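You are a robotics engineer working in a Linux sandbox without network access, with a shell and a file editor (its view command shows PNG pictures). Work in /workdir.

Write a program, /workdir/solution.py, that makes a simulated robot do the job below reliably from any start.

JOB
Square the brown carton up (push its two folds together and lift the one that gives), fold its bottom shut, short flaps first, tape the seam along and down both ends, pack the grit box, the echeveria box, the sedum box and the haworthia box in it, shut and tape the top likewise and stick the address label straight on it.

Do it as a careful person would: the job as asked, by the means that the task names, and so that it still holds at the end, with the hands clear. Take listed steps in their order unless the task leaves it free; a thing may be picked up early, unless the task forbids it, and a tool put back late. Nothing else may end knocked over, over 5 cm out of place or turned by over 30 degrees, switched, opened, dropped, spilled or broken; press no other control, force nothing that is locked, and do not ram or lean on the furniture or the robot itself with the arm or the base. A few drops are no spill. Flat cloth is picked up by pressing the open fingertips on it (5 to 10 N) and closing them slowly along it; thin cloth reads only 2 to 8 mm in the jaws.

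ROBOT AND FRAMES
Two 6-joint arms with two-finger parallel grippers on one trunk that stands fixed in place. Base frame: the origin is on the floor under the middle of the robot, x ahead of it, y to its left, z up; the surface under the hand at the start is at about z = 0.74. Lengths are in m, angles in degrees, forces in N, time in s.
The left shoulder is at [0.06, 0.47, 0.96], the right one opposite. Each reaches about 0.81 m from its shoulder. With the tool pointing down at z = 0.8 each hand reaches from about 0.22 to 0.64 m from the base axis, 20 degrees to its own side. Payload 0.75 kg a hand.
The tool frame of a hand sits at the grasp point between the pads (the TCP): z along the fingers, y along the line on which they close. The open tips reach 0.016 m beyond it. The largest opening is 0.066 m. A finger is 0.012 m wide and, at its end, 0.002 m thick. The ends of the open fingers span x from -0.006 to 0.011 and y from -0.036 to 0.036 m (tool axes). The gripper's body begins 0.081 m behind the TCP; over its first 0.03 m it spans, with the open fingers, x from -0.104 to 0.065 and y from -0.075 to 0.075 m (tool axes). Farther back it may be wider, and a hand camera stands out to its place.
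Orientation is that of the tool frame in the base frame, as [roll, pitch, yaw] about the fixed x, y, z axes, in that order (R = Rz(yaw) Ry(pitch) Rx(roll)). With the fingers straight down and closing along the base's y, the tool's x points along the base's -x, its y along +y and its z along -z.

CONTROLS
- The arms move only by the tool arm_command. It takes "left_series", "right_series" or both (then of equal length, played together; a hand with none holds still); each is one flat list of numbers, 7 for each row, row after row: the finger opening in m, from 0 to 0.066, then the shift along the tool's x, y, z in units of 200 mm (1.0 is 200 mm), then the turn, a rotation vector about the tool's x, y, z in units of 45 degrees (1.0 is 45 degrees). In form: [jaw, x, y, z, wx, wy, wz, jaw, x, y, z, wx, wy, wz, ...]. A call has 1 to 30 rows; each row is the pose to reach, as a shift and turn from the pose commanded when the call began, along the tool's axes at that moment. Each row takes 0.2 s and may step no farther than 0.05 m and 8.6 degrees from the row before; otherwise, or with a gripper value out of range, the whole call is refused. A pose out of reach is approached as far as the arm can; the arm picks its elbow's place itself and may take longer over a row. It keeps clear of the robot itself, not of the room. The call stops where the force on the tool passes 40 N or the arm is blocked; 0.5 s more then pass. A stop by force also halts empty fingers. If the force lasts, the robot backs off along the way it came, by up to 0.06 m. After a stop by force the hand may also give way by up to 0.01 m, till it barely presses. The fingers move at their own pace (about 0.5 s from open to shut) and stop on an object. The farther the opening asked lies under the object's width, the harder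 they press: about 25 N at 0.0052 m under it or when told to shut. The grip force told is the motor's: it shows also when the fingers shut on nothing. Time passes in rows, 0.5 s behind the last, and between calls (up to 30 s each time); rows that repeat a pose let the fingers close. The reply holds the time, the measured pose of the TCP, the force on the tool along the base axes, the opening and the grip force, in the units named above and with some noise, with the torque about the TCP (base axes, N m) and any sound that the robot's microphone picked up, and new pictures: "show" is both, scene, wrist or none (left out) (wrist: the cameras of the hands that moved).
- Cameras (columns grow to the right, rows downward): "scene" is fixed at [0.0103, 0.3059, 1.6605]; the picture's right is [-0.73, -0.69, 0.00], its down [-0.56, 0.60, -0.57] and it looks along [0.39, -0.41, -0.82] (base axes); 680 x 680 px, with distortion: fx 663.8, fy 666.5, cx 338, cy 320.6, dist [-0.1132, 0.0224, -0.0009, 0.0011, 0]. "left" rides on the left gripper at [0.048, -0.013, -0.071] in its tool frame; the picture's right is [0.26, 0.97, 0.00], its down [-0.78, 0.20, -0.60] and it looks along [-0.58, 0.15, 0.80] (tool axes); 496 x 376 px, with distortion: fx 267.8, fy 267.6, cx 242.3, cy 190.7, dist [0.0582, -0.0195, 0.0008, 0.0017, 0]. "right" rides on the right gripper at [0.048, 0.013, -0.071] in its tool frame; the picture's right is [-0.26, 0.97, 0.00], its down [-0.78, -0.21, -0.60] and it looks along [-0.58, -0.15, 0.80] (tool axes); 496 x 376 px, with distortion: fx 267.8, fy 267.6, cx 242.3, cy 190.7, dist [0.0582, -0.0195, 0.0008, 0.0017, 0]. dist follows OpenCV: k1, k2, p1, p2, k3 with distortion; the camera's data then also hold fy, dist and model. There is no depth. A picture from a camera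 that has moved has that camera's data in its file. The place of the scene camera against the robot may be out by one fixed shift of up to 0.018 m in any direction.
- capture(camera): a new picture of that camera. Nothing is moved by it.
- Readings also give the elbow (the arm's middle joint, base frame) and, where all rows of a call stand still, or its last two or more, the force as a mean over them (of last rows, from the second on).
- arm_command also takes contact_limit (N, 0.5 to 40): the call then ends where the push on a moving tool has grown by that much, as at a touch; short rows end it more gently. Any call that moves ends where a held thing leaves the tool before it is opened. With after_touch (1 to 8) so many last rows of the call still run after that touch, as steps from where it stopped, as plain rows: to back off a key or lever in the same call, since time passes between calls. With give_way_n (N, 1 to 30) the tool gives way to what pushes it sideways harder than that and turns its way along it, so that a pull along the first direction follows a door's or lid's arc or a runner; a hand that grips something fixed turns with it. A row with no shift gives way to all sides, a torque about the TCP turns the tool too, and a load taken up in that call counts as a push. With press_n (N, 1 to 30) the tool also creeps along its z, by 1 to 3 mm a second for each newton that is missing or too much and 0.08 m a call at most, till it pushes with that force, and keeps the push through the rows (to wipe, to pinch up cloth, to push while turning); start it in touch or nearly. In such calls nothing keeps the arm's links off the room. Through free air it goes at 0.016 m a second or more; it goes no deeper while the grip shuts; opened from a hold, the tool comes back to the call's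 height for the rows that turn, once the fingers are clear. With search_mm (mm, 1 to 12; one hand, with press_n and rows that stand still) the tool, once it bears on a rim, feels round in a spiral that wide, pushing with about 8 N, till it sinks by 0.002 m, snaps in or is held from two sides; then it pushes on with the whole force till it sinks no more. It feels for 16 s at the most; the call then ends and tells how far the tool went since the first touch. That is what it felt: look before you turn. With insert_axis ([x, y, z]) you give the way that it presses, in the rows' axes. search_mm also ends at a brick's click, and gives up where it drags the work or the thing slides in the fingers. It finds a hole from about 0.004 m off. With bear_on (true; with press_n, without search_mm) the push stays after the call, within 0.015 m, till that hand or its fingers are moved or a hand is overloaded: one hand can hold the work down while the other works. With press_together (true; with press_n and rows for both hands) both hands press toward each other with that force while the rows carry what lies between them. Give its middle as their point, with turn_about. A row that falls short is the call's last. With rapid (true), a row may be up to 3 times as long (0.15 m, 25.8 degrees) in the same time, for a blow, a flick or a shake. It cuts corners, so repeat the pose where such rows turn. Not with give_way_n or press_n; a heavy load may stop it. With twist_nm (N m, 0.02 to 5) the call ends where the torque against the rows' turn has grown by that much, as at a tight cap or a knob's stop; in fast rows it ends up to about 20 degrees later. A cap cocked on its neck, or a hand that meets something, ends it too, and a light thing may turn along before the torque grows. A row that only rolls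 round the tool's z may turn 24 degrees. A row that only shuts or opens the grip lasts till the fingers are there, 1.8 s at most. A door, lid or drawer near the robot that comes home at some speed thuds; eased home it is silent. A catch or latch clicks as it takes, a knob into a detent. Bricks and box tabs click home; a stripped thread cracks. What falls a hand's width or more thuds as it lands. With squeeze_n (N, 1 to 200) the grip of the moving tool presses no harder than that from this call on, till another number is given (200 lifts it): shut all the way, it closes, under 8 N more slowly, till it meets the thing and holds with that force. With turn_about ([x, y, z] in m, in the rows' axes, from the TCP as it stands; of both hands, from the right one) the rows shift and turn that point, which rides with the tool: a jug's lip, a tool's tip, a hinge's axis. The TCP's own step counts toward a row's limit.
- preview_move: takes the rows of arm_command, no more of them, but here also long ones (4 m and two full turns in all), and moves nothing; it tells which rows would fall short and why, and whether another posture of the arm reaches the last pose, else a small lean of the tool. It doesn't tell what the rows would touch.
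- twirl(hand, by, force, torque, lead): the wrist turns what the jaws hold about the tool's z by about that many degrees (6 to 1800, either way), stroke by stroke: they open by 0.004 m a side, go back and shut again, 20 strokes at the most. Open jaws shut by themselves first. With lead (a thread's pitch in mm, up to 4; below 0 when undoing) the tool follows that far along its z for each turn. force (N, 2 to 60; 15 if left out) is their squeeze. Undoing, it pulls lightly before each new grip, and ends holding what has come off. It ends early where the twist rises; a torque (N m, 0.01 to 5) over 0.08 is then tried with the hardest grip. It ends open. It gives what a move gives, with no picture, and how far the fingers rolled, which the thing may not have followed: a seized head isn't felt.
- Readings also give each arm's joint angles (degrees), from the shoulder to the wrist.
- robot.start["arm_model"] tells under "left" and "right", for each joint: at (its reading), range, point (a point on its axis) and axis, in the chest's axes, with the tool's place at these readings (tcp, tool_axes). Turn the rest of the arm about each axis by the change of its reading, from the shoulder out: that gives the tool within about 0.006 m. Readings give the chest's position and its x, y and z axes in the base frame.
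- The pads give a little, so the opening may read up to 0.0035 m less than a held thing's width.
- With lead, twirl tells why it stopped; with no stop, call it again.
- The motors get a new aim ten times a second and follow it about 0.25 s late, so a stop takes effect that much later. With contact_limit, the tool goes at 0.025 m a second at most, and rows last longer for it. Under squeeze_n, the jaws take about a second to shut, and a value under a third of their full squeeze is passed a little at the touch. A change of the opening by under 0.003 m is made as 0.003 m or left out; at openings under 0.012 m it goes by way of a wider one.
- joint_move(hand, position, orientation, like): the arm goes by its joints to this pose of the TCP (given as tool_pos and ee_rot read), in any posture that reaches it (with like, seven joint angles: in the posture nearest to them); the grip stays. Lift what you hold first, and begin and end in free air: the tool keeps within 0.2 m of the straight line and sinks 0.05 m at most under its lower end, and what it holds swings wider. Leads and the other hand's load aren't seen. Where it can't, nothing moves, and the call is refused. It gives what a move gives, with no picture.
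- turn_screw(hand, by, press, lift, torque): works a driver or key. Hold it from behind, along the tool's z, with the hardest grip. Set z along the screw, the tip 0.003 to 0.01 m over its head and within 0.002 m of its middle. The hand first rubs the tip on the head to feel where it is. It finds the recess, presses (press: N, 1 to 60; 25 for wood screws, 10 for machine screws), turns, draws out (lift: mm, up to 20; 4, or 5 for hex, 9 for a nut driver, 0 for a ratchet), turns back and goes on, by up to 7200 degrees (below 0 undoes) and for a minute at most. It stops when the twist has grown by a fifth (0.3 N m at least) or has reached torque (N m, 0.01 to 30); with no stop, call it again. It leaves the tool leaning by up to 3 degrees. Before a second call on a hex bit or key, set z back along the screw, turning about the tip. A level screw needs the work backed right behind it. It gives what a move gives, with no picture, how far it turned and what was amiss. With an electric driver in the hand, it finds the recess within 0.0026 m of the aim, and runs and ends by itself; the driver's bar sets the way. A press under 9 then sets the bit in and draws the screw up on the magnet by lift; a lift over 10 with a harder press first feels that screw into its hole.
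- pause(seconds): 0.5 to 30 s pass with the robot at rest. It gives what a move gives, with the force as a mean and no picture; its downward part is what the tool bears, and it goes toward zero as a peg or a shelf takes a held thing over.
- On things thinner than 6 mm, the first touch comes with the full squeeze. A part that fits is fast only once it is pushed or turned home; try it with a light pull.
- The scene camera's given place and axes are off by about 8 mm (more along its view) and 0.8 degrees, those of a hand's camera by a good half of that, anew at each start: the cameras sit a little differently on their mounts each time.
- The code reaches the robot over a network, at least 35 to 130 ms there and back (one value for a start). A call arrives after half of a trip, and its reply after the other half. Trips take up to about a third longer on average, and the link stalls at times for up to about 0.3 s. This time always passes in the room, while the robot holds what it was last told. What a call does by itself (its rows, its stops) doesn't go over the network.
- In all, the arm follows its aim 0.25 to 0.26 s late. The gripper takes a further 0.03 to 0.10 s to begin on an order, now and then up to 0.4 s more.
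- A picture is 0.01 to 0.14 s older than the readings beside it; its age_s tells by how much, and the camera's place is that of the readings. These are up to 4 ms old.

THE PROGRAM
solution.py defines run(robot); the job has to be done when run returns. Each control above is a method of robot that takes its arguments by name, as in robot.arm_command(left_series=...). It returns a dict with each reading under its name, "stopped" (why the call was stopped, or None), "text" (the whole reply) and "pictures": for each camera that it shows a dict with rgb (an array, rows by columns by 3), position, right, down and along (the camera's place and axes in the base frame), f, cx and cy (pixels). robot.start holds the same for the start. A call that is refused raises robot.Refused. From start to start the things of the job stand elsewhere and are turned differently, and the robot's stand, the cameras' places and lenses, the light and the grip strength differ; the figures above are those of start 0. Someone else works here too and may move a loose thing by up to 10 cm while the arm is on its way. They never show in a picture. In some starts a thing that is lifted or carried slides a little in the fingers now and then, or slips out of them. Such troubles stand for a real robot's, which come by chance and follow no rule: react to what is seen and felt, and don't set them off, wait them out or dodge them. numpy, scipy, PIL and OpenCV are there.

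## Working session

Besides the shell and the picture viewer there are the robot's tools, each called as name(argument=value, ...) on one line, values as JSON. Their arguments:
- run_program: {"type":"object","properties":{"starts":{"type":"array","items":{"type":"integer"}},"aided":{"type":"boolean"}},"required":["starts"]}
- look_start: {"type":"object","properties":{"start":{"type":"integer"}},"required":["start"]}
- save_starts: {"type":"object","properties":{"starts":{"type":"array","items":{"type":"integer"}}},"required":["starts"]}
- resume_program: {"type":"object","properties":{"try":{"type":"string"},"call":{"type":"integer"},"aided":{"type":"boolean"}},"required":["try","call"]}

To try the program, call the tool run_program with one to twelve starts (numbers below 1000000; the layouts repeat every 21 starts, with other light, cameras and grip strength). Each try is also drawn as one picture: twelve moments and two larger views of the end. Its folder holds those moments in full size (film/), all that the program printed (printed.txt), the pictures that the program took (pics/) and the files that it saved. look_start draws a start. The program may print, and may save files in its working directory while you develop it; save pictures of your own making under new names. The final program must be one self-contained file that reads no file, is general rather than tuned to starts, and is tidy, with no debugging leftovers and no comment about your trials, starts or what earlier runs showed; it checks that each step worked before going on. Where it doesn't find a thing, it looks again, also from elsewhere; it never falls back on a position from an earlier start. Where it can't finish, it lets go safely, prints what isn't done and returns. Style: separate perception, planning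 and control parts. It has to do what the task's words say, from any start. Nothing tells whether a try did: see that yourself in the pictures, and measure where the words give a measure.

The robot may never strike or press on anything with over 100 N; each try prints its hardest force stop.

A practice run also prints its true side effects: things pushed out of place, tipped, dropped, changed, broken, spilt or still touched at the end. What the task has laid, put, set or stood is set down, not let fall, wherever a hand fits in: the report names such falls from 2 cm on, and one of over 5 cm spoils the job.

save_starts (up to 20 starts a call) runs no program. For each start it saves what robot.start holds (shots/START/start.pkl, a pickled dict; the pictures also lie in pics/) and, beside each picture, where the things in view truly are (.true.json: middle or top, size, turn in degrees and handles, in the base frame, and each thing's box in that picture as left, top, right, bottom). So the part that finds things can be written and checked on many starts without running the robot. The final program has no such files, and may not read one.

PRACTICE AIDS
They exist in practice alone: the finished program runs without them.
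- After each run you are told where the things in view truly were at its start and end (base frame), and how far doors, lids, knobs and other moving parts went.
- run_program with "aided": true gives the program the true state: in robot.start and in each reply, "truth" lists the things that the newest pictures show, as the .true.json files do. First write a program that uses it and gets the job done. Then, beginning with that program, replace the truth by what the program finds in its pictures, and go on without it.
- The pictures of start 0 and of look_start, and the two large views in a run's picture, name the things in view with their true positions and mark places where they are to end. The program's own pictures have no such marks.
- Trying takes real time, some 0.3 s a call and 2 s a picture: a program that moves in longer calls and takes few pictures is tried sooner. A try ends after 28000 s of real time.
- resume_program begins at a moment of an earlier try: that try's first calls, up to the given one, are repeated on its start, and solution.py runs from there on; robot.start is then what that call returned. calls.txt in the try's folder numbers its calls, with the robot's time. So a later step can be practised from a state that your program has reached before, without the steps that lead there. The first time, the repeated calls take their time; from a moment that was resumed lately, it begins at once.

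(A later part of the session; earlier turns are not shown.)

```bash
cd /workdir && cat src/4_control.py; cat dev/harness.py
```

```text
# ----------------------------------------------------------------------------
# Control
# ----------------------------------------------------------------------------

STIFFNESS = np.radians(vec(80, 215, 215, 55, 105, 26))
FRICTION_LAG = vec(0.2, 0.52, 0.35, 0.12, 0.11, 0.2)
SAG = vec(0, 0.17, 0.13, 0.7, 0.45, 0.9)
ROW_TIME = 0.2


def joint_torques(hand, q, force, point):
    axes, points = joint_axes(hand, q)
    return (axes * np.cross(point - points, force)).sum(1)


def gravity_torques(hand, q):
    _, R, elbow, wrist = forward(hand, q)
    links = ((7.8, 0.3 * SHOULDER[hand] + 0.7 * elbow, 2), (7.2, 0.4 * elbow + 0.6 * wrist, 4),
             (7.8, wrist + R @ vec(-0.012, 0, 0.085), 6))
    return sum(joint_torques(hand, q, -weight * UP, centre) * (np.arange(6) < joints)
               for weight, centre, joints in links)


@dataclass
class Load:
    """What a hand holds, in the tool's axes."""
    weight: float = 0.0
    centre: np.ndarray = field(default_factory=lambda: np.zeros(3))
    point: np.ndarray = field(default_factory=lambda: vec(0, 0, TIP))      # where it pushes
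    outline: np.ndarray = field(default_factory=lambda: np.zeros((0, 3)))


@dataclass
class ArmState:
    goal: Goal          # where the tool truly is to be
    q: np.ndarray       # the true joint angles for that
    sent: Goal          # the pose that the robot was last told
    drift: np.ndarray   # which way each joint last moved, from -1 to 1


class Arms:
    """Moves the arms to true poses, making up for offsets, sag, friction and softness."""

    def __init__(self, robot, calibration):
        self.robot, self.calibration = robot, calibration
        self.reading = dict(robot.start)
        self.load = {hand: Load() for hand in HANDS}
        self.settled = True
        self.heard = ""
        self.trail = []         # the goals that each hand has had since it was last in free air
        self.state = {}
        for hand in HANDS:
            self.state[hand] = ArmState(None, None, self.read_pose(hand, OPEN), np.zeros(6))
            self.rest_here(hand)

    def call(self, name, **arguments):
        reply = getattr(self.robot, name)(**arguments)
        self.reading.update(reply)
        self.heard += reply.get("heard") or ""
        self.settled = name in ("pause", "capture")
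        return reply

    def read_joints(self, hand):
        return np.delete(np.array(self.reading[hand + "_joint angles"], float), 2)

    def read_pose(self, hand, jaw=None):
        R = Rotation.from_euler("xyz", self.reading[hand + "_ee_rot"], degrees=True).as_matrix()
        return Goal(np.array(self.reading[hand + "_tool_pos"], float), R, jaw)

    def joints(self, hand):
        return self.read_joints(hand) + self.calibration.offsets(hand)

    def pose(self, hand):
        """Where the tool truly is."""
        return Goal(*forward(hand, self.joints(hand))[:2], self.state[hand].sent.jaw)

    def goal(self, hand):
        return self.state[hand].goal

    def opening(self, hand):
        return self.reading[hand + "_grip_width"]

    def force(self, hand):
        return np.array(self.reading[hand + "_force"], float)

    def rest_here(self, hand):
        self.state[hand].goal, self.state[hand].q = self.pose(hand), self.joints(hand)

    def view(self, name):
        """A new picture, placed by the calibration and with the arms marked in it."""
        if not self.settled:
            self.pause(0.5)
        picture = self.call("capture", camera=name)["pictures"][name]
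        view = View(name, picture, None if name == "scene" else self.read_joints(name))
        self.calibration.place(view)
        hide_robot(view, {h: self.joints(h) for h in HANDS}, {h: self.opening(h) for h in HANDS})
        return view

    def pause(self, seconds):
        self.call("pause", seconds=seconds)

    def order(self, hand, q, goal, drift):
        """The joint angles to ask for, so that the joints come to q."""
        tcp, R = forward(hand, q)[:2]
        load = self.load[hand]
        torque = (joint_torques(hand, q, goal.push, tcp + R @ load.point)
                  + joint_axes(hand, q)[0] @ goal.twist
                  + joint_torques(hand, q, load.weight * UP, tcp + R @ load.centre))
        return (q - self.calibration.offsets(hand) - SAG * gravity_torques(hand, q)
                + FRICTION_LAG * drift + torque / STIFFNESS)

    def swing(self, hand, q):
        """Go to these joint angles through free air; False if the arm has not come to them."""
        state = self.state[hand]
        drift = np.clip(state.drift + (q - state.q) / FRICTION_LAG, -1, 1)
        goal = Goal(*forward(hand, q)[:2], state.sent.jaw)
        asked = self.order(hand, q, goal, drift)
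        p, R = forward(hand, asked)[:2]
        try:
            reply = self.call("joint_move", hand=hand, position=p.tolist(),
                              orientation=Rotation.from_matrix(R).as_euler("xyz", True).tolist(),
                              like=np.insert(asked, 2, 0).tolist())
        except self.robot.Refused:
            return False
        self.state[hand] = ArmState(goal, q, Goal(p, R, goal.jaw), drift)
        if reply["stopped"]:
            self.halted(hand)
            raise Failure(f"the {hand} arm was stopped on its way")
        if np.abs(self.joints(hand) - q).max() > 8:
            self.rest_here(hand)
            return False
        return True

    def halted(self, hand):
        self.state[hand].sent = self.read_pose(hand, self.state[hand].sent.jaw)
        self.rest_here(hand)

    def spheres(self, hand, q=None):
        return body_spheres(hand, self.state[hand].q if q is None else q, self.opening(hand),
                            self.load[hand].outline)

    def travel(self, hand, q, blocks):
        """Go to these joint angles, round the blocks and the other arm."""
        room = Room(blocks, self.spheres(OTHER[hand]))
        for stride in (0.6, 0.4, 0.25, 0.15):
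            start = self.state[hand].q
            legs = find_way(start, q, lambda q: room.gap(*self.spheres(hand, q)))
            if legs is None:
                break
            if all(self.swing(hand, stop) for a, b in zip([start] + legs, legs)
                   for stop in stops_between(a, b, stride)):
                self.end_trail(hand)
                return
        raise Failure(f"the {hand} arm finds no free way")

    def glide(self, hand, goal, blocks):
        """Go smoothly to a goal, round the blocks and the other arm, with the wrist bent one way."""
        room, start = Room(blocks, self.spheres(OTHER[hand])), self.state[hand].q
        end = inverse(hand, goal.p, goal.R, start[4] < 0)

        def gap(q):
            bend = q[4] * np.sign(start[4])
            return min(room.gap(*self.spheres(hand, q)), bend / 500)

        legs = None if end is None else find_way(start, end, gap, 0.035)
        if legs is None:
            raise Failure(f"the {hand} arm finds no free way")
        self.move(**{hand: joint_way(hand, [start] + legs, goal.jaw)})
        self.end_trail(hand)

    def end_trail(self, hand):
        self.trail = [{h: goal for h, goal in row.items() if h != hand}
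                      for row in self.trail if set(row) != {hand}]

    def retrace(self):
        """Lead the hands back the way they came."""
        try:
            for hands, rows in itertools.groupby(self.trail[::-1], key=tuple):
                ways = zip(*(row.values() for row in rows))
                self.move(**dict(zip(hands, map(list, ways))), speed=0.1)
        finally:
            self.trail = []

    def move(self, speed=0.15, spin=35, hold=1, options=None, **ways):
        """Lead the hands through their goals, together."""
        ways = {hand: way if isinstance(way, list) else [way] for hand, way in ways.items()}
        goals = {hand: [self.goal(hand)] for hand in ways}
        for k in range(max(map(len, ways.values()))):
            legs = {hand: (goals[hand][-1], way[min(k, len(way) - 1)])
                    for hand, way in ways.items()}
            count = max(steps_between(a, b, speed * ROW_TIME, spin * ROW_TIME)
                        for a, b in legs.values())
            for hand, (a, b) in legs.items():
                goals[hand] += between(a, b if b.jaw is not None else replace(b, jaw=a.jaw), count)
        states = {hand: self.states_for(hand, way[1:] + way[-1:] * hold)
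                  for hand, way in goals.items()}
        rows = self.rows_for(states)
        size = math.ceil(len(rows) / math.ceil(len(rows) / 30))
        for k in range(0, len(rows), size):
            self.play(rows[k:k + size], options or {})

    def states_for(self, hand, goals):
        states = [self.state[hand]]
        for goal in goals:
            last = states[-1]
            q = inverse_near(hand, goal.p, goal.R, last.q)
            if joint_margin(q) < -4:
                raise Failure(f"the {hand} arm cannot reach {np.round(goal.p, 3)}")
            drift = np.clip(last.drift + (q - last.q) / FRICTION_LAG, -1, 1)
            asked = np.clip(self.order(hand, q, goal, drift), JOINT_LOW + 1, JOINT_HIGH - 1)
            states.append(ArmState(goal, q, Goal(*forward(hand, asked)[:2], goal.jaw), drift))
        return states

    @staticmethod
    def rows_for(states):
        """One state of each moving arm a row; steps that are too long are divided."""
        rows = []
        for k in range(1, len(next(iter(states.values())))):
            count = max(steps_between(s[k - 1].sent, s[k].sent, 0.047, 8.2)
                        for s in states.values())
            parts = {hand: between(s[k - 1].sent, s[k].sent, count) for hand, s in states.items()}
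            rows += [{hand: replace(states[hand][k], sent=parts[hand][i]) for hand in states}
                     for i in range(count)]
        return rows

    def play(self, rows, options):
        arguments = dict(options)
        for hand in rows[0]:
            start = self.state[hand].sent
            arguments[hand + "_series"] = [
                float(value) for sent in (row[hand].sent for row in rows)
                for value in (sent.jaw, *((sent.p - start.p) @ start.R / 0.2),
                              *(turn_of(start.R.T @ sent.R) / 45))]
        try:
            reply = self.call("arm_command", **arguments)
        except self.robot.Refused as refusal:
            raise Failure(f"a move was refused: {refusal}") from refusal
        stop = reply["stopped"] or next((key for key in reply if "out of reach" in key), None)
        goals = [{hand: state.goal for hand, state in row.items()} for row in [self.state] + rows]
        goals[0] = {hand: goals[0][hand] for hand in rows[0]}
        self.state.update(rows[-1])
        if stop:
            misses = [sum(norm(goal.p - self.pose(hand).p) for hand, goal in row.items()) for row in goals]
            self.trail += goals[:1 + np.argmin(misses)]
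            for hand in rows[0]:
                self.halted(hand)
            raise Failure(f"a move was stopped: {stop}")
        self.trail += goals[:-1]

    def perform(self, legs):
        for leg in legs:
            self.move(**leg)

    def give(self, hand, direction):
        """How far the fingertips yield for each newton along a direction."""
        state = self.state[hand]
        levers = joint_torques(hand, state.q, direction, state.goal.tip)
        return math.radians(levers @ (levers / STIFFNESS))

    def lag(self, hand):
        """How far the point that pushes is behind its goal."""
        goal, pose = self.goal(hand), self.pose(hand)
        return goal.p - pose.p + (goal.R - pose.R) @ self.load[hand].point

    def lead(self, most, speed=0.05, **ways):
        """Go from goal to goal, pushing harder or less hard, by up to `most`, as the lag shows."""
        extra = dict.fromkeys(ways, 0.0)
        for goals in zip(*ways.values()):
            pushing = {hand: unit(goal.push) for hand, goal in zip(ways, goals) if goal.push.any()}
            self.move(speed, hold=0, **{
                hand: replace(goal, push=goal.push + extra[hand] * pushing.get(hand, 0))
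                for hand, goal in zip(ways, goals)})
            for hand, along in pushing.items():
                more = 0.7 * (self.lag(hand) @ along) / self.give(hand, along)
                extra[hand] = np.clip(extra[hand] + np.clip(more, -2, 3), -3, most)

    def grip(self, hand, jaw, squeeze=200, rows=3):
        self.move(**{hand: replace(self.goal(hand), jaw=jaw)}, hold=rows,
                  options={"squeeze_n": squeeze})
        return self.opening(hand)
import pickle as _pk, types as _ty, time as _time, sys as _sys, traceback as _tb
np.set_printoptions(precision=4, suppress=True, linewidth=170)
_G = globals()
class _P(_pk.Pickler):
    def persistent_id(s, o):
        if o is DEV.robot: return 'robot'
        if isinstance(o, type) and _G.get(o.__name__) is o and o.__module__ == Goal.__module__: return 'cls:' + o.__name__
class _U(_pk.Unpickler):
    def persistent_load(s, k): return DEV.robot if k == 'robot' else _G[k[4:]]
DEV = _ty.SimpleNamespace(robot=None, n=0, truth={}, root=None, mem={}, views=[], stage='', dry=False, watch=True, depth=0, file=None)
def log(*a):
    if DEV.dry: return
    if DEV.file is None: DEV.file = open('log.txt', 'w', buffering=1)
    DEV.file.write(' '.join(map(str, (DEV.n,) + a)) + '\n')
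def dev_save():
    if DEV.dry: return
    with open('st.pkl', 'ab') as f:
        import io; b = io.BytesIO(); _P(b).dump((DEV.root, DEV.truth, DEV.mem)); _pk.dump((DEV.n, b.getvalue()), f)
def dev_load(robot, run, n):
    import glob, io
    DEV.robot = robot; DEV.n = n
    with open('/workdir/runs/%sst.pkl' % run if run.endswith('/') else glob.glob('/workdir/runs/%s*/st.pkl' % run)[0], 'rb') as f:
        while True:
            k, b = _pk.load(f)
            if k == n: break
    DEV.root, DEV.truth, DEV.mem = _U(io.BytesIO(b)).load()
    c = DEV.root.arms.calibration
    if not hasattr(c, 'casts'): c.casts = dict(left=vec(-0.1, 0.12), right=vec(0, 0.05), scene=vec(-0.02, 0.08))
    a = DEV.root.arms
    if not hasattr(a, 'trail'): a.trail, a.heard = [], ''; DEV.root.__class__ = Job
    return DEV.root
def dev_new(robot):
    DEV.robot = robot; dev_note(robot.start); j = DEV.root = JOB(robot)
    for k in ('pictures', 'truth'): j.arms.reading.pop(k, None)
    return j
def dev_note(r):
    for t in r.get('truth') or []:
        k = t['name'].replace('brown carton ', ''); old = DEV.truth.get(k)
        if old and 'centre' in t and 'now' not in t and 'centre' in old and norm(vec(*t['centre']) - old['centre']) > 0.012 and DEV.root is not None:
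            d = min(norm(DEV.root.arms.pose(h).p - old['centre']) for h in HANDS)
            if k != 'red tape gun' or 'gun' in DEV.root.things: log('   MOVED', k, old['centre'], old.get('yaw'), '->', t['centre'], t.get('yaw'), 'tilt', t.get('tilt'), 'since', old['n'], 'hand %.2f' % d)
        DEV.truth[k] = dict(t, n=DEV.n)
_call, _view, _move, _lead = Arms.call, Arms.view, Arms.move, Arms.lead
def _dev_call(self, name, **kw):
    if DEV.root is not None: dev_save()
    try: r = _call(self, name, **kw)
    except Exception as e: log('   REFUSED', name, str(e)[:200]); raise
    DEV.n += 1; dev_note(r); self.reading.pop('pictures', None); self.reading.pop('truth', None); DEV.last = r
    odd = {k: x for k, x in r.items() if k not in ('text', 'truth', 'pictures', 'time', 'taken') and x is not None and not k.startswith(('left_', 'right_', 'chest', 'left joints', 'right joints', 'stops so', 'stopped in'))}
    if odd: log('   ODD', name, str(odd)[:200])
    return r
def _dev_view(self, name, tag='', quick=False):
    settled = self.settled
    if quick: self.settled = True
    v = _view(self, name); picture = DEV.last['pictures'][name]
    if quick: self.settled = settled
    DEV.views.append(dict(n=DEV.n, stage=DEV.stage, tag=tag or _sys._getframe(1).f_code.co_name.replace('view_from', _sys._getframe(2).f_code.co_name), quick=quick, name=name, told=v.told, K=v.K, dist=picture['dist'], read={h: self.read_joints(h) for h in HANDS}, jaw={h: self.opening(h) for h in HANDS}, truth=dict(DEV.truth), sum=int(np.asarray(picture['rgb']).astype(np.int64).sum())))
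    return v
def tube():
    t = DEV.truth; L, R_ = vec(*t['left wall']['centre']), vec(*t['right wall']['centre'])
    X = unit(R_ - L); Z = -vec(*t['left wall']['axis']); Z = unit(Z - X * (Z @ X))
    return (L + R_) / 2, np.column_stack([X, np.cross(Z, X), Z])
def flaps(which=''):
    return ' '.join('%s=%d%s' % (''.join(w[0] for w in k.split()), round(t['now']), '' if DEV.n - t.get('n', 0) < 4 else '?') for k, t in sorted(DEV.truth.items()) if 'now' in t and (which in k or k == 'left wall'))
def mm(v): return '[%s]' % ' '.join('%d' % round(1000 * x) for x in v)
def true_text():
    try: c, K = tube()
    except KeyError: return ''
    j = DEV.root; top = j.carton is not None and j.carton.stance == 'upright'
    return '| %s %.0f Z%s %s' % (mm(c), heading(K[:, 0]), '[%.1f %.1f %.1f]' % tuple(K[:, 2]), flaps('top' if top else 'bottom'))
def true_gun(a):
    g = DEV.truth['red tape gun']; P = a.pose('right'); c, h = ((vec(*x) - P.p) @ P.R for x in (g['centre'], g['handles'][0]))
    u = unit(c - h); z = unit(np.cross(u, vec(0, -1, 0))); T = np.column_stack([u, np.cross(z, u), z]) @ rz(-10.3)
    return Block(c, T, GUN), DEV.n - g['n'] < 2
def tell(a, tag, hands):
    if DEV.dry: return
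    if DEV.watch: a.view('scene', tag, True)
    log(tag, *['%s e%s F%s w%.0f' % (h[0].upper(), mm(a.pose(h).p - a.goal(h).p), mm(a.force(h) / 1000), 1000 * a.opening(h)) for h in hands], true_roller(a) if tag.startswith('roll') else true_text())
def _wrap(f):
    def g(self, *a, **k):
        fr = _sys._getframe(1); small = fr.f_code.co_name == 'grip' and fr.f_back.f_code.co_name == 'reach'
        while fr.f_code.co_name in ('grip', 'shift', 'perform'): fr = fr.f_back
        DEV.depth += 1
        try: return f(self, *a, **k)
        finally:
            DEV.depth -= 1
            if not DEV.depth and not small: tell(self, fr.f_code.co_name, [h for h in HANDS if h in k])
    return g
Arms.call, Arms.view, Arms.move, Arms.lead = _dev_call, _dev_view, _wrap(_move), _wrap(_lead)
def _spy(name, text):
    f = _G[name]
    def g(*a, **k):
        t = _time.time(); r = f(*a, **k)
        if not DEV.dry: log('  ', name, text(r, *a), '%.1fs' % (_time.time() - t))
        return r
    _G[name] = g
def _pose(p): return '%s %.1f' % (mm(p[:2]), p[2])
_spy('find_carton', lambda r, *a: '%s skew %.0f flaps %s sure %.2f %s' % (_pose(r[0].pose), r[0].skew, np.round(r[0].flaps), r[1], true_text()))
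def _gun_text(r, *a):
    s = 'roller %s was %s sure %.2f' % (mm(r[0].at(*ROLLER)), mm(a[2].at(*ROLLER)), r[1])
    if 'red tape gun' in DEV.truth: b, fresh = true_gun(DEV.root.arms); s += ' true %s %s' % (mm(b.at(*ROLLER)), fresh)
    return s
_spy('find_held_gun', _gun_text)
_spy('best_transfer', lambda r, *a: r and '%s %s to %s' % (r[0], r[1], _pose(pose_of(r[2]))))
_spy('squaring_place', lambda r, *a: r and '%s -> %s' % (_pose(pose_of(lower_wall(a[0]))), _pose(pose_of(lower_wall(r)))))
TRUE = dict({k: k + ' box' for k in BOX_SIZES}, gun='red tape gun', label='address label')
_search = Scene.search
def _dev_search(self, name, views, poses):
    b, s = _search(self, name, views, poses); t = DEV.truth.get(TRUE.get(name))
    e = 'err %s %.0f' % (mm(b.centre[:2] - t['centre'][:2]), wrap(b.yaw - t['yaw'], 180)) if t else ''
    log('   see', name, _sys._getframe(1).f_code.co_name, _sys._getframe(2).f_code.co_name, len(views), _pose(pose_of(b)), 'sure %.2f' % s, e)
    return b, s
Scene.search = _dev_search
def stage(j, name, *args):
    DEV.stage = name; log('==', name, 't=%.0f' % j.arms.reading['time']); return getattr(j, name)(*args)
def run(robot):
    t = _time.time()
    try: trial(robot)
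    except Exception as e:
        if DEV.dry: raise
        log(_tb.format_exc()); print('FAILED in', DEV.stage, repr(e)[:150])
    finally:
        if DEV.root is not None:
            dev_save(); print('end at call', DEV.n, 'real %.0f s' % (_time.time() - t))
            if not DEV.dry: _pk.dump((DEV.root.arms.calibration.x, DEV.views), open('views.pkl', 'wb'))
JOB = Job
_spy('tape_share', lambda r, *a: '%s end %s views %d' % (r, a[2:3], len(a[0])))
_spy('box_share', lambda r, *a: '%s %.2f' % (a[1], r))
_spy('find_label', lambda r, *a: '%s sure %.2f true %s' % (_pose(pose_of(r[0])), r[1], [DEV.truth.get('address label', {}).get(k) for k in ('centre', 'yaw')]))
def print(*a):
    import builtins; log('!!', *a); builtins.print(DEV.n, *a)
def flow(j, first=0, last=99):
    for k, (what, step) in list(enumerate(j.steps()))[first:last]:
        DEV.stage = what; DEV.mem['step'] = k; log('==', k, what, 't=%.0f' % j.arms.reading['time'])
        if not j.attempt(what, step, getattr(DEV, 'tries', 4)): print('GAVE UP at step', k); return
    print('ALL DONE')
def dev_resume(robot, *runs):
    """find the saved state that matches robot.start among these runs (prefixes)"""
    import glob, io
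    DEV.robot = robot
    if DEV.dry: return dev_load(robot, *DRY)
    best = None
    for f in [f for r in runs for f in glob.glob('/workdir/runs/%s*/calls.txt' % r)]:
        for line in open(f):
            w = line.split()
            if len(w) > 2 and w[0].isdigit() and abs(float(w[1]) - robot.start['time']) < 2.5:
                try: j = dev_load(robot, f.split('/')[-2] + '/', int(w[0]))
                except (EOFError, IndexError): continue
                d = sum(np.abs(np.array(j.arms.reading[h + '_joint angles']) - robot.start[h + '_joint angles']).max() for h in HANDS) + abs(j.arms.reading['time'] - robot.start['time'])
                if best is None or d <= best[0]: best = d, f.split('/')[-2] + '/', int(w[0])
    j = dev_load(robot, *best[1:]); log('resumed', best); return j
def true_roller(a):
    b, fresh = true_gun(a); P = a.pose('right'); c, K = tube(); rim = DEV.root.rim
    X = K[:, 0] * np.sign(K[:, 0] @ rim.R[:, 0]); R = rz(heading(X)); top = vec(c[0], c[1], rim.centre[2])
    return 'roller true %s%s est %s tool %s' % (mm((P.p + P.R @ b.at(*ROLLER) - top) @ R), '' if fresh else '?', mm((P.p + P.R @ DEV.root.held_gun.at(*ROLLER) - rim.centre) @ rim.R), mm(b.at(*ROLLER)))
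```

```bash
cd /workdir && cat lg; ./lg 073_start2 205 285 | cut -c1-220
```

```text
#!/bin/sh
# lg RUN [from] [to] : compact log
awk -v a=${2:-0} -v b=${3:-99999} '($1+0>=a && $1+0<=b) || !/^[0-9]/' /workdir/runs/$1/log.txt | grep -v "^  \|^Trace\|MOVED brown\| take_box \| put_box \| let_go " | sed -E 's/ Z\[[^]]*\]//; s/ [0-9.]+s$//; s/(b|f|l|r)(b|t)f=/\1/g; s/ +/ /g; s/fold_//; s/_flaps//; s/roller //; s/find_//; s/\. / /g; s/\[ /[/' | cut -c1-150
214 see flat refit approach 3 [457 -177] -81.8 sure 2.10 
216 open_flat L e[-1 -3 3] F[-1 1 3] w3 R e[1 0 2] F[1 0 2] w0 | [448 -183 746] -81 b0 f0 l0 lw=2 r0
218 open_flat L e[-4 -2 1] F[-6 7 16] w3 R e[-1 0 1] F[-2 -2 9] w0 | [448 -183 746] -81 b0 f0 l0 lw=2 r0
220 open_flat L e[-4 -2 1] F[-11 17 16] w2 R e[0 -4 -2] F[6 -11 0] w0 | [447 -178 746] -81 b0 f0 l0 lw=2 r0
222 open_flat L e[-4 -1 1] F[-8 16 15] w2 R e[0 0 2] F[0 -9 -1] w0 | [446 -168 780] -80 b0 f0 l0 lw=29 r0
225 open_flat L e[-4 -2 1] F[-8 11 14] w2 R e[8 -17 5] F[-5 -14 4] w0 | [442 -114 819] -78 b0 f0 l0 lw=87 r0
227 open_flat L e[0 -1 0] F[4 -2 -2] w3 | [438 -98 784] -81 b0 f0 l0 lw=32 r0
231 overbend R e[-6 6 3] F[-6 -7 1] w0 | [438 -98 782] -81 b0 f0 l0 lw=30 r0
235 overbend R e[-1 0 -4] F[0 0 -2] w0 | [438 -98 782] -81 b0 f0 l0 lw=30 r0
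246 carton [445 -94] -80.0 skew -60 flaps [-1 0 -2 -6.] sure 2.11 | [438 -98 782] -81 b0 f0 l0 lw=30 r0
246 label [677 187] -75.5 sure 1.37 true [[0.673, 0.179, 0.815], -77.0]
246 see label refit update 3 [677 187] -75.5 sure 1.37 err [4 8] 2
246 see echeveria refit update 3 [412 173] -179.6 sure 1.53 err [2 7] 0
246 see grit refit update 3 [573 280] -1.9 sure 1.33 err [1 7] -1
246 !! Could not square the carton up: the carton is not square.
261 carton [445 -94] -80.0 skew -60 flaps [-1 0 -5 -6.] sure 2.10 | [438 -98 782] -81 b0 f0 l0 lw=30 r0
261 label [676 188] -75.1 sure 1.40 true [[0.673, 0.179, 0.815], -77.0]
261 see label refit update 3 [676 188] -75.1 sure 1.40 err [3 9] 2
261 see sedum refit update 3 [430 280] 7.9 sure 1.52 err [1 6] -1
261 see echeveria refit update 3 [412 172] -175.9 sure 1.48 err [2 6] 4
261 see grit refit update 3 [574 280] -2.6 sure 1.34 err [2 7] -2
261 !! Could not square the carton up: the carton is not square.
276 carton [445 -94] -80.0 skew -60 flaps [-2 0 -5 -6.] sure 2.08 | [438 -98 782] -81 b0 f0 l0 lw=30 r0
276 label [677 188] -75.1 sure 1.37 true [[0.673, 0.179, 0.815], -77.0]
276 see label refit update 3 [677 188] -75.1 sure 1.37 err [4 9] 2
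276 see sedum refit update 3 [430 280] 7.1 sure 1.52 err [1 6] -2
276 see echeveria refit update 3 [412 173] 180.0 sure 1.53 err [2 7] 0
276 see grit refit update 3 [574 280] -2.6 sure 1.34 err [2 7] -2
276 !! Could not square the carton up: the carton is not square.
281 !! GAVE UP at step 1
281 !! end at call 281 real 371 s
```

```bash
cd /workdir && for s in 073_start19 073_start20 073_start5 073_start6 073_start0 072_start3 072_start8; do echo "#### $s"; grep -n "open_flat\|overbend\|!!" runs/$s/log.txt | cut -c1-200 | head -24; done
```

```text
#### 073_start19
49:214 open_flat L e[2 0 2] F[-2 2 2] w4 R e[-1 -1 1] F[0 1 1] w0 | [451 -229 746] -88 Z[1.0 0.0 -0.0] bbf=0 fbf=0? lbf=0 lw=2 rbf=0
50:216 open_flat L e[1 3 -1] F[-6 8 13] w4 R e[-4 -1 -2] F[-2 -1 6] w0 | [451 -229 746] -88 Z[1.0 0.0 -0.0] bbf=0 fbf=0? lbf=0 lw=2 rbf=0
52:218 open_flat L e[1 4 -1] F[-12 22 15] w2 R e[-6 3 -4] F[-1 -10 -1] w0 | [450 -215 746] -89 Z[1.0 0.0 0.0] bbf=0 fbf=0 lbf=0 lw=2 rbf=0
53:220 open_flat L e[0 0 -2] F[5 2 5] w2 R e[1 2 2] F[0 -10 0] w0 | [454 -205 781] -88 Z[1.0 0.0 0.0] bbf=0 fbf=0 lbf=0 lw=30 rbf=0
54:223 open_flat L e[0 1 -1] F[0 0 5] w2 R e[5 -13 5] F[-6 -11 2] w0 | [454 -147 819] -87 Z[1.0 0.1 -0.0] bbf=0 fbf=0 lbf=0 lw=87 rbf=0
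56:225 open_flat L e[-2 -1 -2] F[5 -4 -2] w4 | [452 -132 819] -87 Z[1.0 0.0 -0.0] bbf=0 fbf=0 lbf=0 lw=88 rbf=0
58:230 overbend R e[-4 8 3] F[-5 -6 1] w0 | [454 -131 782] -89 Z[1.0 0.0 0.0] bbf=0 fbf=0 lbf=0 lw=31 rbf=0
59:234 overbend R e[-1 -1 -3] F[0 1 -3] w0 | [454 -132 780] -89 Z[1.0 0.0 0.0] bbf=0 fbf=0 lbf=0 lw=30 rbf=0
66:245 !! Could not square the carton up: the carton is not square.
73:260 !! Could not square the carton up: the carton is not square.
80:275 !! Could not square the carton up: the carton is not square.
81:280 !! GAVE UP at step 1
82:280 !! end at call 280 real 393 s
#### 073_start20
65:248 open_flat L e[5 2 4] F[-2 1 3] w4 R e[0 0 0] F[1 0 2] w0 | [436 -213 746] -94 Z[1.0 -0.1 0.0] bbf=0 fbf=0 lbf=0 lw=2 rbf=0
66:250 open_flat L e[3 4 2] F[-10 11 15] w3 R e[-2 0 -1] F[-2 -1 9] w0 | [436 -213 746] -94 Z[1.0 -0.1 0.0] bbf=0 fbf=0 lbf=0 lw=2 rbf=0
68:252 open_flat L e[3 4 1] F[-5 17 13] w3 R e[-2 6 -3] F[-1 -7 -2] w0 | [438 -198 746] -94 Z[1.0 -0.1 0.0] bbf=0 fbf=0 lbf=0 lw=2 rbf=0
70:254 open_flat L e[2 0 1] F[6 4 6] w2 R e[1 -7 0] F[-1 -13 -1] w0 | [440 -192 779] -94 Z[1.0 -0.1 -0.0] bbf=0 fbf=0 lbf=0 lw=2 rbf=0
72:256 open_flat L e[2 0 2] F[1 -2 6] w3 R e[0 1 0] F[0 0 2] w0 | [438 -196 746] -94 Z[1.0 -0.1 0.0] bbf=0 fbf=0 lbf=0 lw=2 rbf=0
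73:258 open_flat R e[0 0 -1] F[1 1 -3] w0 | [438 -196 746] -94 Z[1.0 -0.1 0.0] bbf=0 fbf=0 lbf=0 lw=2 rbf=0
74:260 open_flat L e[1 0 -1] F[5 -4 -2] w4 | [438 -196 746] -94 Z[1.0 -0.1 0.0] bbf=0 fbf=0 lbf=0 lw=2 rbf=0
84:308 open_flat L e[2 2 1] F[-5 4 2] w2 R e[0 -1 1] F[1 0 2] w0 | [436 -196 746] -93 Z[1.0 -0.1 0.0] bbf=0 fbf=0 lbf=0 lw=2 rbf=0
85:310 open_flat L e[1 4 1] F[-8 9 14] w2 R e[-1 -1 0] F[0 -1 6] w0 | [436 -196 746] -93 Z[1.0 -0.1 0.0] bbf=0 fbf=0 lbf=0 lw=2 rbf=0
87:312 open_flat L e[2 4 0] F[-5 17 13] w2 R e[-2 5 -3] F[-2 -10 -2] w0 | [438 -181 746] -94 Z[1.0 -0.1 0.0] bbf=0 fbf=0 lbf=0 lw=2 rbf=0
88:314 open_flat L e[1 -2 1] F[6 2 6] w1 R e[1 4 4] F[2 -7 -1] w0 | [440 -170 782] -93 Z[1.0 -0.1 0.0] bbf=0 fbf=0 lbf=0 lw=30 rbf=0
89:317 open_flat L e[0 1 0] F[2 3 6] w1 R e[4 -9 6] F[-7 -12 5] w0 | [445 -111 820] -93 Z[1.0 -0.0 -0.0] bbf=0 fbf=0 lbf=0 lw=86 rbf=0
91:319 open_flat L e[0 0 -1] F[5 -4 -2] w2 | [443 -96 818] -93 Z[1.0 -0.1 0.0] bbf=0 fbf=0 lbf=0 lw=84 rbf=0
93:324 overbend R e[-4 7 3] F[-7 -8 0] w0 | [444 -104 782] -94 Z[1.0 -0.1 0.0] bbf=0 fbf=0 lbf=0 lw=31 rbf=0
94:328 overbend R e[0 1 -1] F[5 4 0] w0 | [444 -106 780] -94 Z[1.0 -0.1 0.0] bbf=0 fbf=0 lbf=0 lw=28 rbf=0
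99:338 !! Could not square the carton up: the carton is not square.
104:351 !! Could not square the carton up: the carton is not square.
109:364 !! Could not square the carton up: the carton is not square.
110:368 !! GAVE UP at step 1
111:368 !! end at call 368 real 493 s
#### 073_start5
56:237 open_flat L e[0 -1 3] F[-2 1 2] w4 R e[1 1 4] F[1 0 2] w0 | [469 -186 746] -71 Z[0.9 0.3 -0.0] bbf=0 fbf=0 lbf=0 lw=2 rbf=0?
57:239 open_flat L e[-1 1 1] F[-7 10 17] w4 R e[-2 0 -2] F[-2 0 6] w0 | [469 -186 746] -71 Z[0.9 0.3 -0.0] bbf=0 fbf=0 lbf=0 lw=2 rbf=0?
58:241 open_flat L e[-2 0 1] F[-9 19 17] w2 R e[0 1 -1] F[9 -11 -4] w0 | [466 -177 748] -71 Z[0.9 0.3 -0.0] bbf=0 fbf=0 lbf=0 lw=2 rbf=0?
59:243 open_flat L e[-2 -2 0] F[0 5 8] w2 R e[-1 1 1] F[3 -8 0] w0 | [462 -168 780] -71 Z[0.9 0.3 -0.0] bbf=0 fbf=0 lbf=0 lw=30 rbf=0?
60:246 open_flat L e[-1 -1 0] F[-1 2 8] w2 R e[6 -12 5] F[-5 -10 3] w0 | [446 -112 819] -71 Z[0.9 0.3 0.0] bbf=0 fbf=0 lbf=0 lw=86 rbf=0
61:248 open_flat L e[1 -2 0] F[4 -3 -3] w4 | [440 -100 819] -71 Z[0.9 0.3 -0.0] bbf=0 fbf=0 lbf=0 lw=88 rbf=0
62:253 overbend R e[-1 6 9] F[-4 -8 7] w0 | [420 -37 796] -71 Z[0.9 0.3 0.0] bbf=0 fbf=0 lbf=0 lw=135 rbf=0
63:257 overbend R e[-1 0 -2] F[-1 0 -3] w0 | [437 -83 819] -71 Z[0.9 0.3 -0.0] bbf=0 fbf=0 lbf=0? lw=93 rbf=0
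153:441 !! Could not shut and tape the bottom: a move was stopped: stopped in row 1 (right hand): the force on the tool passed its limit at 41 N (the readings are from after the stop); the commanded p
174:469 !! Could not shut and tape the bottom: the gun cannot be found.
190:494 !! Could not shut and tape the bottom: the gun cannot be found.
192:500 !! GAVE UP at step 4
193:500 !! end at call 500 real 707 s
#### 073_start6
34:193 open_flat L e[4 2 6] F[-2 2 2] w3 R e[1 0 0] F[0 0 2] w0 | [436 -217 746] -95 Z[1.0 -0.1 -0.0] bbf=0 fbf=0 lbf=0 lw=2 rbf=0
35:195 open_flat L e[1 4 -1] F[-9 10 13] w2 R e[-1 0 0] F[1 -1 11] w0 | [436 -217 746] -95 Z[1.0 -0.1 -0.0] bbf=0 fbf=0 lbf=0 lw=2 rbf=0
37:197 open_flat L e[2 4 -1] F[-7 16 12] w2 R e[-1 4 -3] F[-2 -11 -2] w0 | [436 -205 746] -95 Z[1.0 -0.1 -0.0] bbf=0 fbf=0 lbf=0 lw=2 rbf=0
38:199 open_flat L e[1 0 -1] F[5 2 4] w2 R e[1 2 3] F[-2 -9 0] w0 | [438 -194 780] -95 Z[1.0 -0.1 -0.0] bbf=0 fbf=0 lbf=0 lw=29 rbf=0
39:202 open_flat L e[1 3 -2] F[0 5 6] w2 R e[4 -11 5] F[-9 -13 5] w0 | [446 -134 819] -94 Z[1.0 -0.1 -0.0] bbf=0 fbf=0 lbf=0 lw=87 rbf=0
41:204 open_flat L e[-1 -1 -3] F[5 -5 -1] w3 | [444 -121 819] -95 Z[1.0 -0.1 0.0] bbf=0 fbf=0 lbf=0 lw=88 rbf=0
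42:209 overbend R e[-2 5 7] F[-7 -9 5] w0 | [450 -57 796] -95 Z[1.0 -0.1 0.0] bbf=0 fbf=0 lbf=0 lw=135 rbf=0
43:213 overbend R e[0 1 -1] F[5 4 -1] w0 | [446 -106 819] -95 Z[1.0 -0.1 0.0] bbf=0 fbf=0 lbf=0 lw=93 rbf=0
136:392 !! Could not shut and tape the bottom: a move was stopped: stopped in row 3 (right hand): the force on the tool passed its limit at 48 N (the readings are from after the stop); the commanded p
150:407 !! While backing out, a move was stopped: stopped in row 3 (right hand): the force on the tool passed its limit at 46 N (the readings are from after the stop); the commanded pose is now the me
160:426 !! Could not shut and tape the bottom: the right arm finds no free way.
176:445 !! While backing out, a move was stopped: stopped in row 1 (right hand): the force on the tool passed its limit at 41 N (the readings are from after the stop); the commanded pose is now the me
185:460 !! Could not shut and tape the bottom: the right arm finds no free way.
187:466 !! GAVE UP at step 4
188:466 !! end at call 466 real 730 s
#### 073_start0
38:211 open_flat L e[0 -1 4] F[-1 1 2] w4 R e[2 0 2] F[0 0 2] w0 | [456 -207 746] -62 Z[0.9 0.5 -0.0] bbf=0 fbf=0 lbf=0 lw=2 rbf=0?
39:213 open_flat L e[-2 3 -2] F[-6 9 15] w4 R e[-1 0 -2] F[0 0 2] w0 | [456 -207 746] -62 Z[0.9 0.5 -0.0] bbf=0 fbf=0 lbf=0 lw=2 rbf=0?
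40:215 open_flat L e[-2 3 -2] F[-11 18 15] w3 R e[-4 3 -3] F[8 -10 -2] w0 | [450 -197 748] -62 Z[0.9 0.5 -0.0] bbf=0 fbf=0 lbf=0 lw=2 rbf=0?
42:217 open_flat L e[0 0 -2] F[-2 5 5] w2 R e[3 -7 2] F[11 -10 0] w0 | [447 -192 782] -61 Z[0.9 0.5 0.0] bbf=0 fbf=0 lbf=0 lw=2 rbf=0?
44:219 open_flat L e[-1 -1 -1] F[1 -4 5] w3 R e[1 1 3] F[-6 -1 1] w0 | [451 -196 746] -61 Z[0.9 0.5 0.0] bbf=0 fbf=0 lbf=0 lw=2 rbf=0?
45:221 open_flat R e[-1 0 -2] F[1 1 -3] w0 | [451 -196 746] -61 Z[0.9 0.5 0.0] bbf=0 fbf=0 lbf=0 lw=2 rbf=0?
46:223 open_flat L e[-1 -1 0] F[2 -4 -3] w4 | [451 -196 746] -61 Z[0.9 0.5 0.0] bbf=0 fbf=0 lbf=0 lw=2 rbf=0?
62:291 open_flat L e[0 0 1] F[-2 2 2] w4 R e[1 0 3] F[0 -1 2] w0 | [452 -194 746] -63 Z[0.9 0.5 -0.0] bbf=0 fbf=0 lbf=0 lw=2 rbf=0?
63:293 open_flat L e[-2 2 -2] F[-5 9 16] w4 R e[-3 -1 -4] F[0 0 3] w0 | [452 -194 746] -63 Z[0.9 0.5 -0.0] bbf=0 fbf=0 lbf=0 lw=2 rbf=0?
64:295 open_flat L e[-2 2 -2] F[-11 18 16] w3 R e[-3 2 -5] F[9 -9 -3] w0 | [447 -184 746] -63 Z[0.9 0.5 -0.0] bbf=0 fbf=0 lbf=0 lw=2 rbf=0?
65:297 open_flat L e[0 0 -2] F[0 1 4] w2 R e[-1 3 0] F[9 -7 0] w0 | [443 -175 782] -63 Z[0.9 0.5 0.0] bbf=0 fbf=0 lbf=0 lw=30 rbf=0?
66:300 open_flat L e[-1 1 -3] F[1 -4 3] w1 R e[3 1 15] F[-5 -6 10] w0 | [418 -122 819] -62 Z[0.9 0.5 -0.0] bbf=0 fbf=0 lbf=0 lw=86 rbf=0
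67:302 open_flat L e[1 -1 0] F[4 -4 -2] w4 | [418 -122 818] -62 Z[0.9 0.5 -0.0] bbf=0 fbf=0 lbf=0 lw=86 rbf=0
69:307 overbend R e[0 4 12] F[-4 -9 11] w0 | [386 -57 796] -62 Z[0.9 0.5 -0.0] bbf=0 fbf=0 lbf=0 lw=135 rbf=0
70:311 overbend R e[-1 0 -4] F[0 1 -2] w0 | [410 -100 819] -62 Z[0.9 0.5 -0.0] bbf=0 fbf=0 lbf=0 lw=93 rbf=0
413:1026 !! ALL DONE
414:1026 !! end at call 1026 real 1323 s
#### 072_start3
57:295 open_flat L e[1 2 2] F[-2 1 2] w4 R e[1 0 0] F[1 1 1] w0 | [444 -188 746] -85 Z[1.0 0.1 -0.0] bbf=0 fbf=0? lbf=0 lw=2 rbf=0
58:297 open_flat L e[-1 4 0] F[-10 9 15] w4 R e[-1 -1 0] F[-1 0 8] w0 | [444 -188 746] -85 Z[1.0 0.1 -0.0] bbf=0 fbf=0 lbf=0 lw=2 rbf=0
60:299 open_flat L e[-1 4 0] F[-8 16 14] w2 R e[-3 4 -2] F[4 -9 -3] w0 | [443 -176 746] -86 Z[1.0 0.1 -0.0] bbf=0 fbf=0 lbf=0 lw=2 rbf=0?
61:301 open_flat L e[1 -1 -1] F[1 4 6] w2 R e[1 1 2] F[0 -10 0] w0 | [444 -166 780] -85 Z[1.0 0.1 -0.0] bbf=0 fbf=0 lbf=0 lw=29 rbf=0
62:304 open_flat L e[0 -1 0] F[0 1 6] w3 R e[6 -12 6] F[-6 -12 5] w0 | [442 -108 820] -84 Z[1.0 0.1 -0.0] bbf=0 fbf=0 lbf=0 lw=88 rbf=0
63:306 open_flat L e[-1 0 0] F[4 -3 -3] w4 | [437 -94 819] -85 Z[1.0 0.1 0.0] bbf=0 fbf=0 lbf=0 lw=89 rbf=0
64:310 overbend R e[-1 5 10] F[-6 -9 7] w0 | [434 -30 796] -85 Z[1.0 0.1 -0.0] bbf=0 fbf=0 lbf=0 lw=135 rbf=0
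65:314 overbend R e[-1 -1 -2] F[3 3 -1] w0 | [438 -78 819] -85 Z[1.0 0.1 0.0] bbf=0 fbf=0 lbf=0? lw=93 rbf=0
162:516 !! Could not shut and tape the bottom: the tape does not run down the right end.
169:538 !! Could not shut and tape the bottom: the flaps do not lie flat.
177:562 !! Could not shut and tape the bottom: the flaps do not lie flat.
179:569 !! GAVE UP at step 4
180:569 !! end at call 569 real 854 s
#### 072_start8
59:300 !! Could not square the carton up: the flat carton does not open.
66:346 open_flat L e[1 2 2] F[-4 2 3] w4 R e[0 0 1] F[2 0 3] w0 | [446 -189 746] -88 Z[1.0 0.0 0.0] bbf=0 fbf=0 lbf=0 lw=2 rbf=0
67:348 open_flat L e[1 3 -1] F[-8 8 14] w4 R e[-2 0 -1] F[-1 1 7] w0 | [446 -189 746] -88 Z[1.0 0.0 0.0] bbf=0 fbf=0 lbf=0 lw=2 rbf=0
68:350 open_flat L e[1 4 -1] F[-7 18 15] w2 R e[-2 3 -3] F[-2 -10 -1] w0 | [446 -178 747] -88 Z[1.0 0.0 -0.0] bbf=0 fbf=0 lbf=0 lw=2 rbf=0
69:352 open_flat L e[0 0 -1] F[1 5 5] w2 R e[1 2 3] F[0 -10 0] w0 | [448 -167 782] -88 Z[1.0 0.0 0.0] bbf=0 fbf=0 lbf=0 lw=30 rbf=0
70:355 open_flat L e[1 1 -1] F[2 0 6] w2 R e[6 -15 5] F[-6 -13 5] w0 | [448 -110 820] -86 Z[1.0 0.1 -0.0] bbf=0 fbf=0 lbf=0 lw=87 rbf=0
71:357 open_flat L e[0 0 -2] F[5 -4 -2] w4 | [444 -97 819] -88 Z[1.0 0.0 -0.0] bbf=0 fbf=0 lbf=0 lw=89 rbf=0
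72:361 overbend R e[-1 4 12] F[-6 -10 6] w0 | [444 -35 796] -88 Z[1.0 0.0 0.0] bbf=0 fbf=0 lbf=0 lw=135 rbf=0
73:365 overbend R e[-1 -1 -2] F[3 2 -1] w0 | [446 -84 819] -88 Z[1.0 0.0 0.0] bbf=0 fbf=0 lbf=0 lw=93 rbf=0
172:567 !! Could not shut and tape the bottom: the tape does not run down the left end.
237:670 !! Could not shut and tape the bottom: the tape does not run down the right end.
340:858 !! Could not spread the top flaps: a long flap still stands up.
355:908 !! Could not spread the top flaps: a long flap still stands up.
370:957 !! Could not spread the top flaps: a long flap still stands up.
371:960 !! GAVE UP at step 6
372:960 !! end at call 960 real 1496 s
```

```bash
cd /workdir && cat tmp/v.py | head -30; cat tmp/z.py | head -30; ./py tmp/z.py 073_start2 4 380 0.2 0.44 -0.15 0.84 222 225 227 231
```

```text
"""v.py RUN cols scale n1 n2 ... : pictures by call number (scene ones cropped round the carton)"""
from vw import *
import sys
V = views(sys.argv[1]); cols, sc = int(sys.argv[2]), float(sys.argv[3]); ims = []
if not sys.argv[4:]: print(' '.join('%d%s' % (v.meta['n'], v.name[0]) for v in V)); sys.exit()
for n in map(int, sys.argv[4:]):
    v = min(V, key=lambda v: abs(v.meta['n'] - n))
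    if v.name == 'scene':
        c = np.clip(v.project(vec(0.42, -0.16, 0.85)).astype(int), (165, 125), (680 - 165, 680 - 125)); im = canvas(v, sc * 1.5, (c[0] - 165, c[1] - 125, c[0] + 165, c[1] + 125))[0]
    else: im = canvas(v, sc)[0]
    cv2.putText(im, '%d %s' % (v.meta['n'], v.meta['tag']), (4, 14), 0, 0.45, (255, 255, 0), 1); ims.append(im)
sheet(ims, cols)
"""z.py RUN cols scale half(mm) x y z(rim frame mm) n... : zoom on a place of the carton"""
from vw import *
import sys
V = {v.meta['n']: v for v in views(sys.argv[1])}; cols, px, half = int(sys.argv[2]), int(sys.argv[3]), float(sys.argv[4]) / 1000; at = np.array(sys.argv[5:8], float) / 1000; ims = []
for n in map(int, sys.argv[8:]):
    v = V[n]; DEV.truth = v.meta['truth']; c, K = tube(); R = rz(wrap(heading(K[:, 0]) + 48, 180) - 48); P = c + 0.048 * UP + R @ at
    u = v.project(P); r = half * v.K[0, 0] / ((P - v.p) @ v.R[2]); s = px / (2 * r)
    im = cv2.warpAffine(v.rgb, np.array([[s, 0, px / 2 - s * u[0]], [0, s, px / 2 - s * u[1]]]), (px, px), flags=cv2.INTER_CUBIC)
    cv2.putText(im, '%d %s' % (n, v.meta['tag']), (4, 14), 0, 0.45, (255, 255, 0), 1); ims.append(im)
sheet(ims, cols)
```

View /workdir/tmp/m.png

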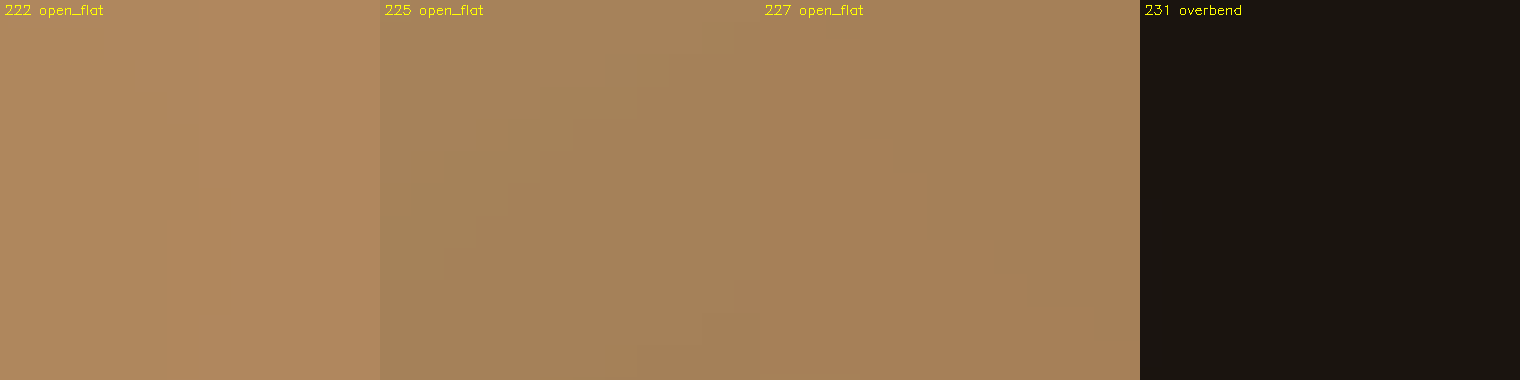

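```bash
cd /workdir && ./py tmp/v.py 073_start2 4 0.8 222 225 227 231 && cp tmp/m.png tmp/m1.png && ./py tmp/v.py 073_start19 4 0.8 220 223 225 230 && cp tmp/m.png tmp/m2.png && ./py tmp/v.py 073_start6 4 0.8 199 202 204 209 && ./py - <<E
import cv2, numpy as np
cv2.imwrite('tmp/m.png', np.vstack([cv2.imread('tmp/%s.png' % n) for n in ('m1','m2','m')]))
E
```

```text
(no output)
```

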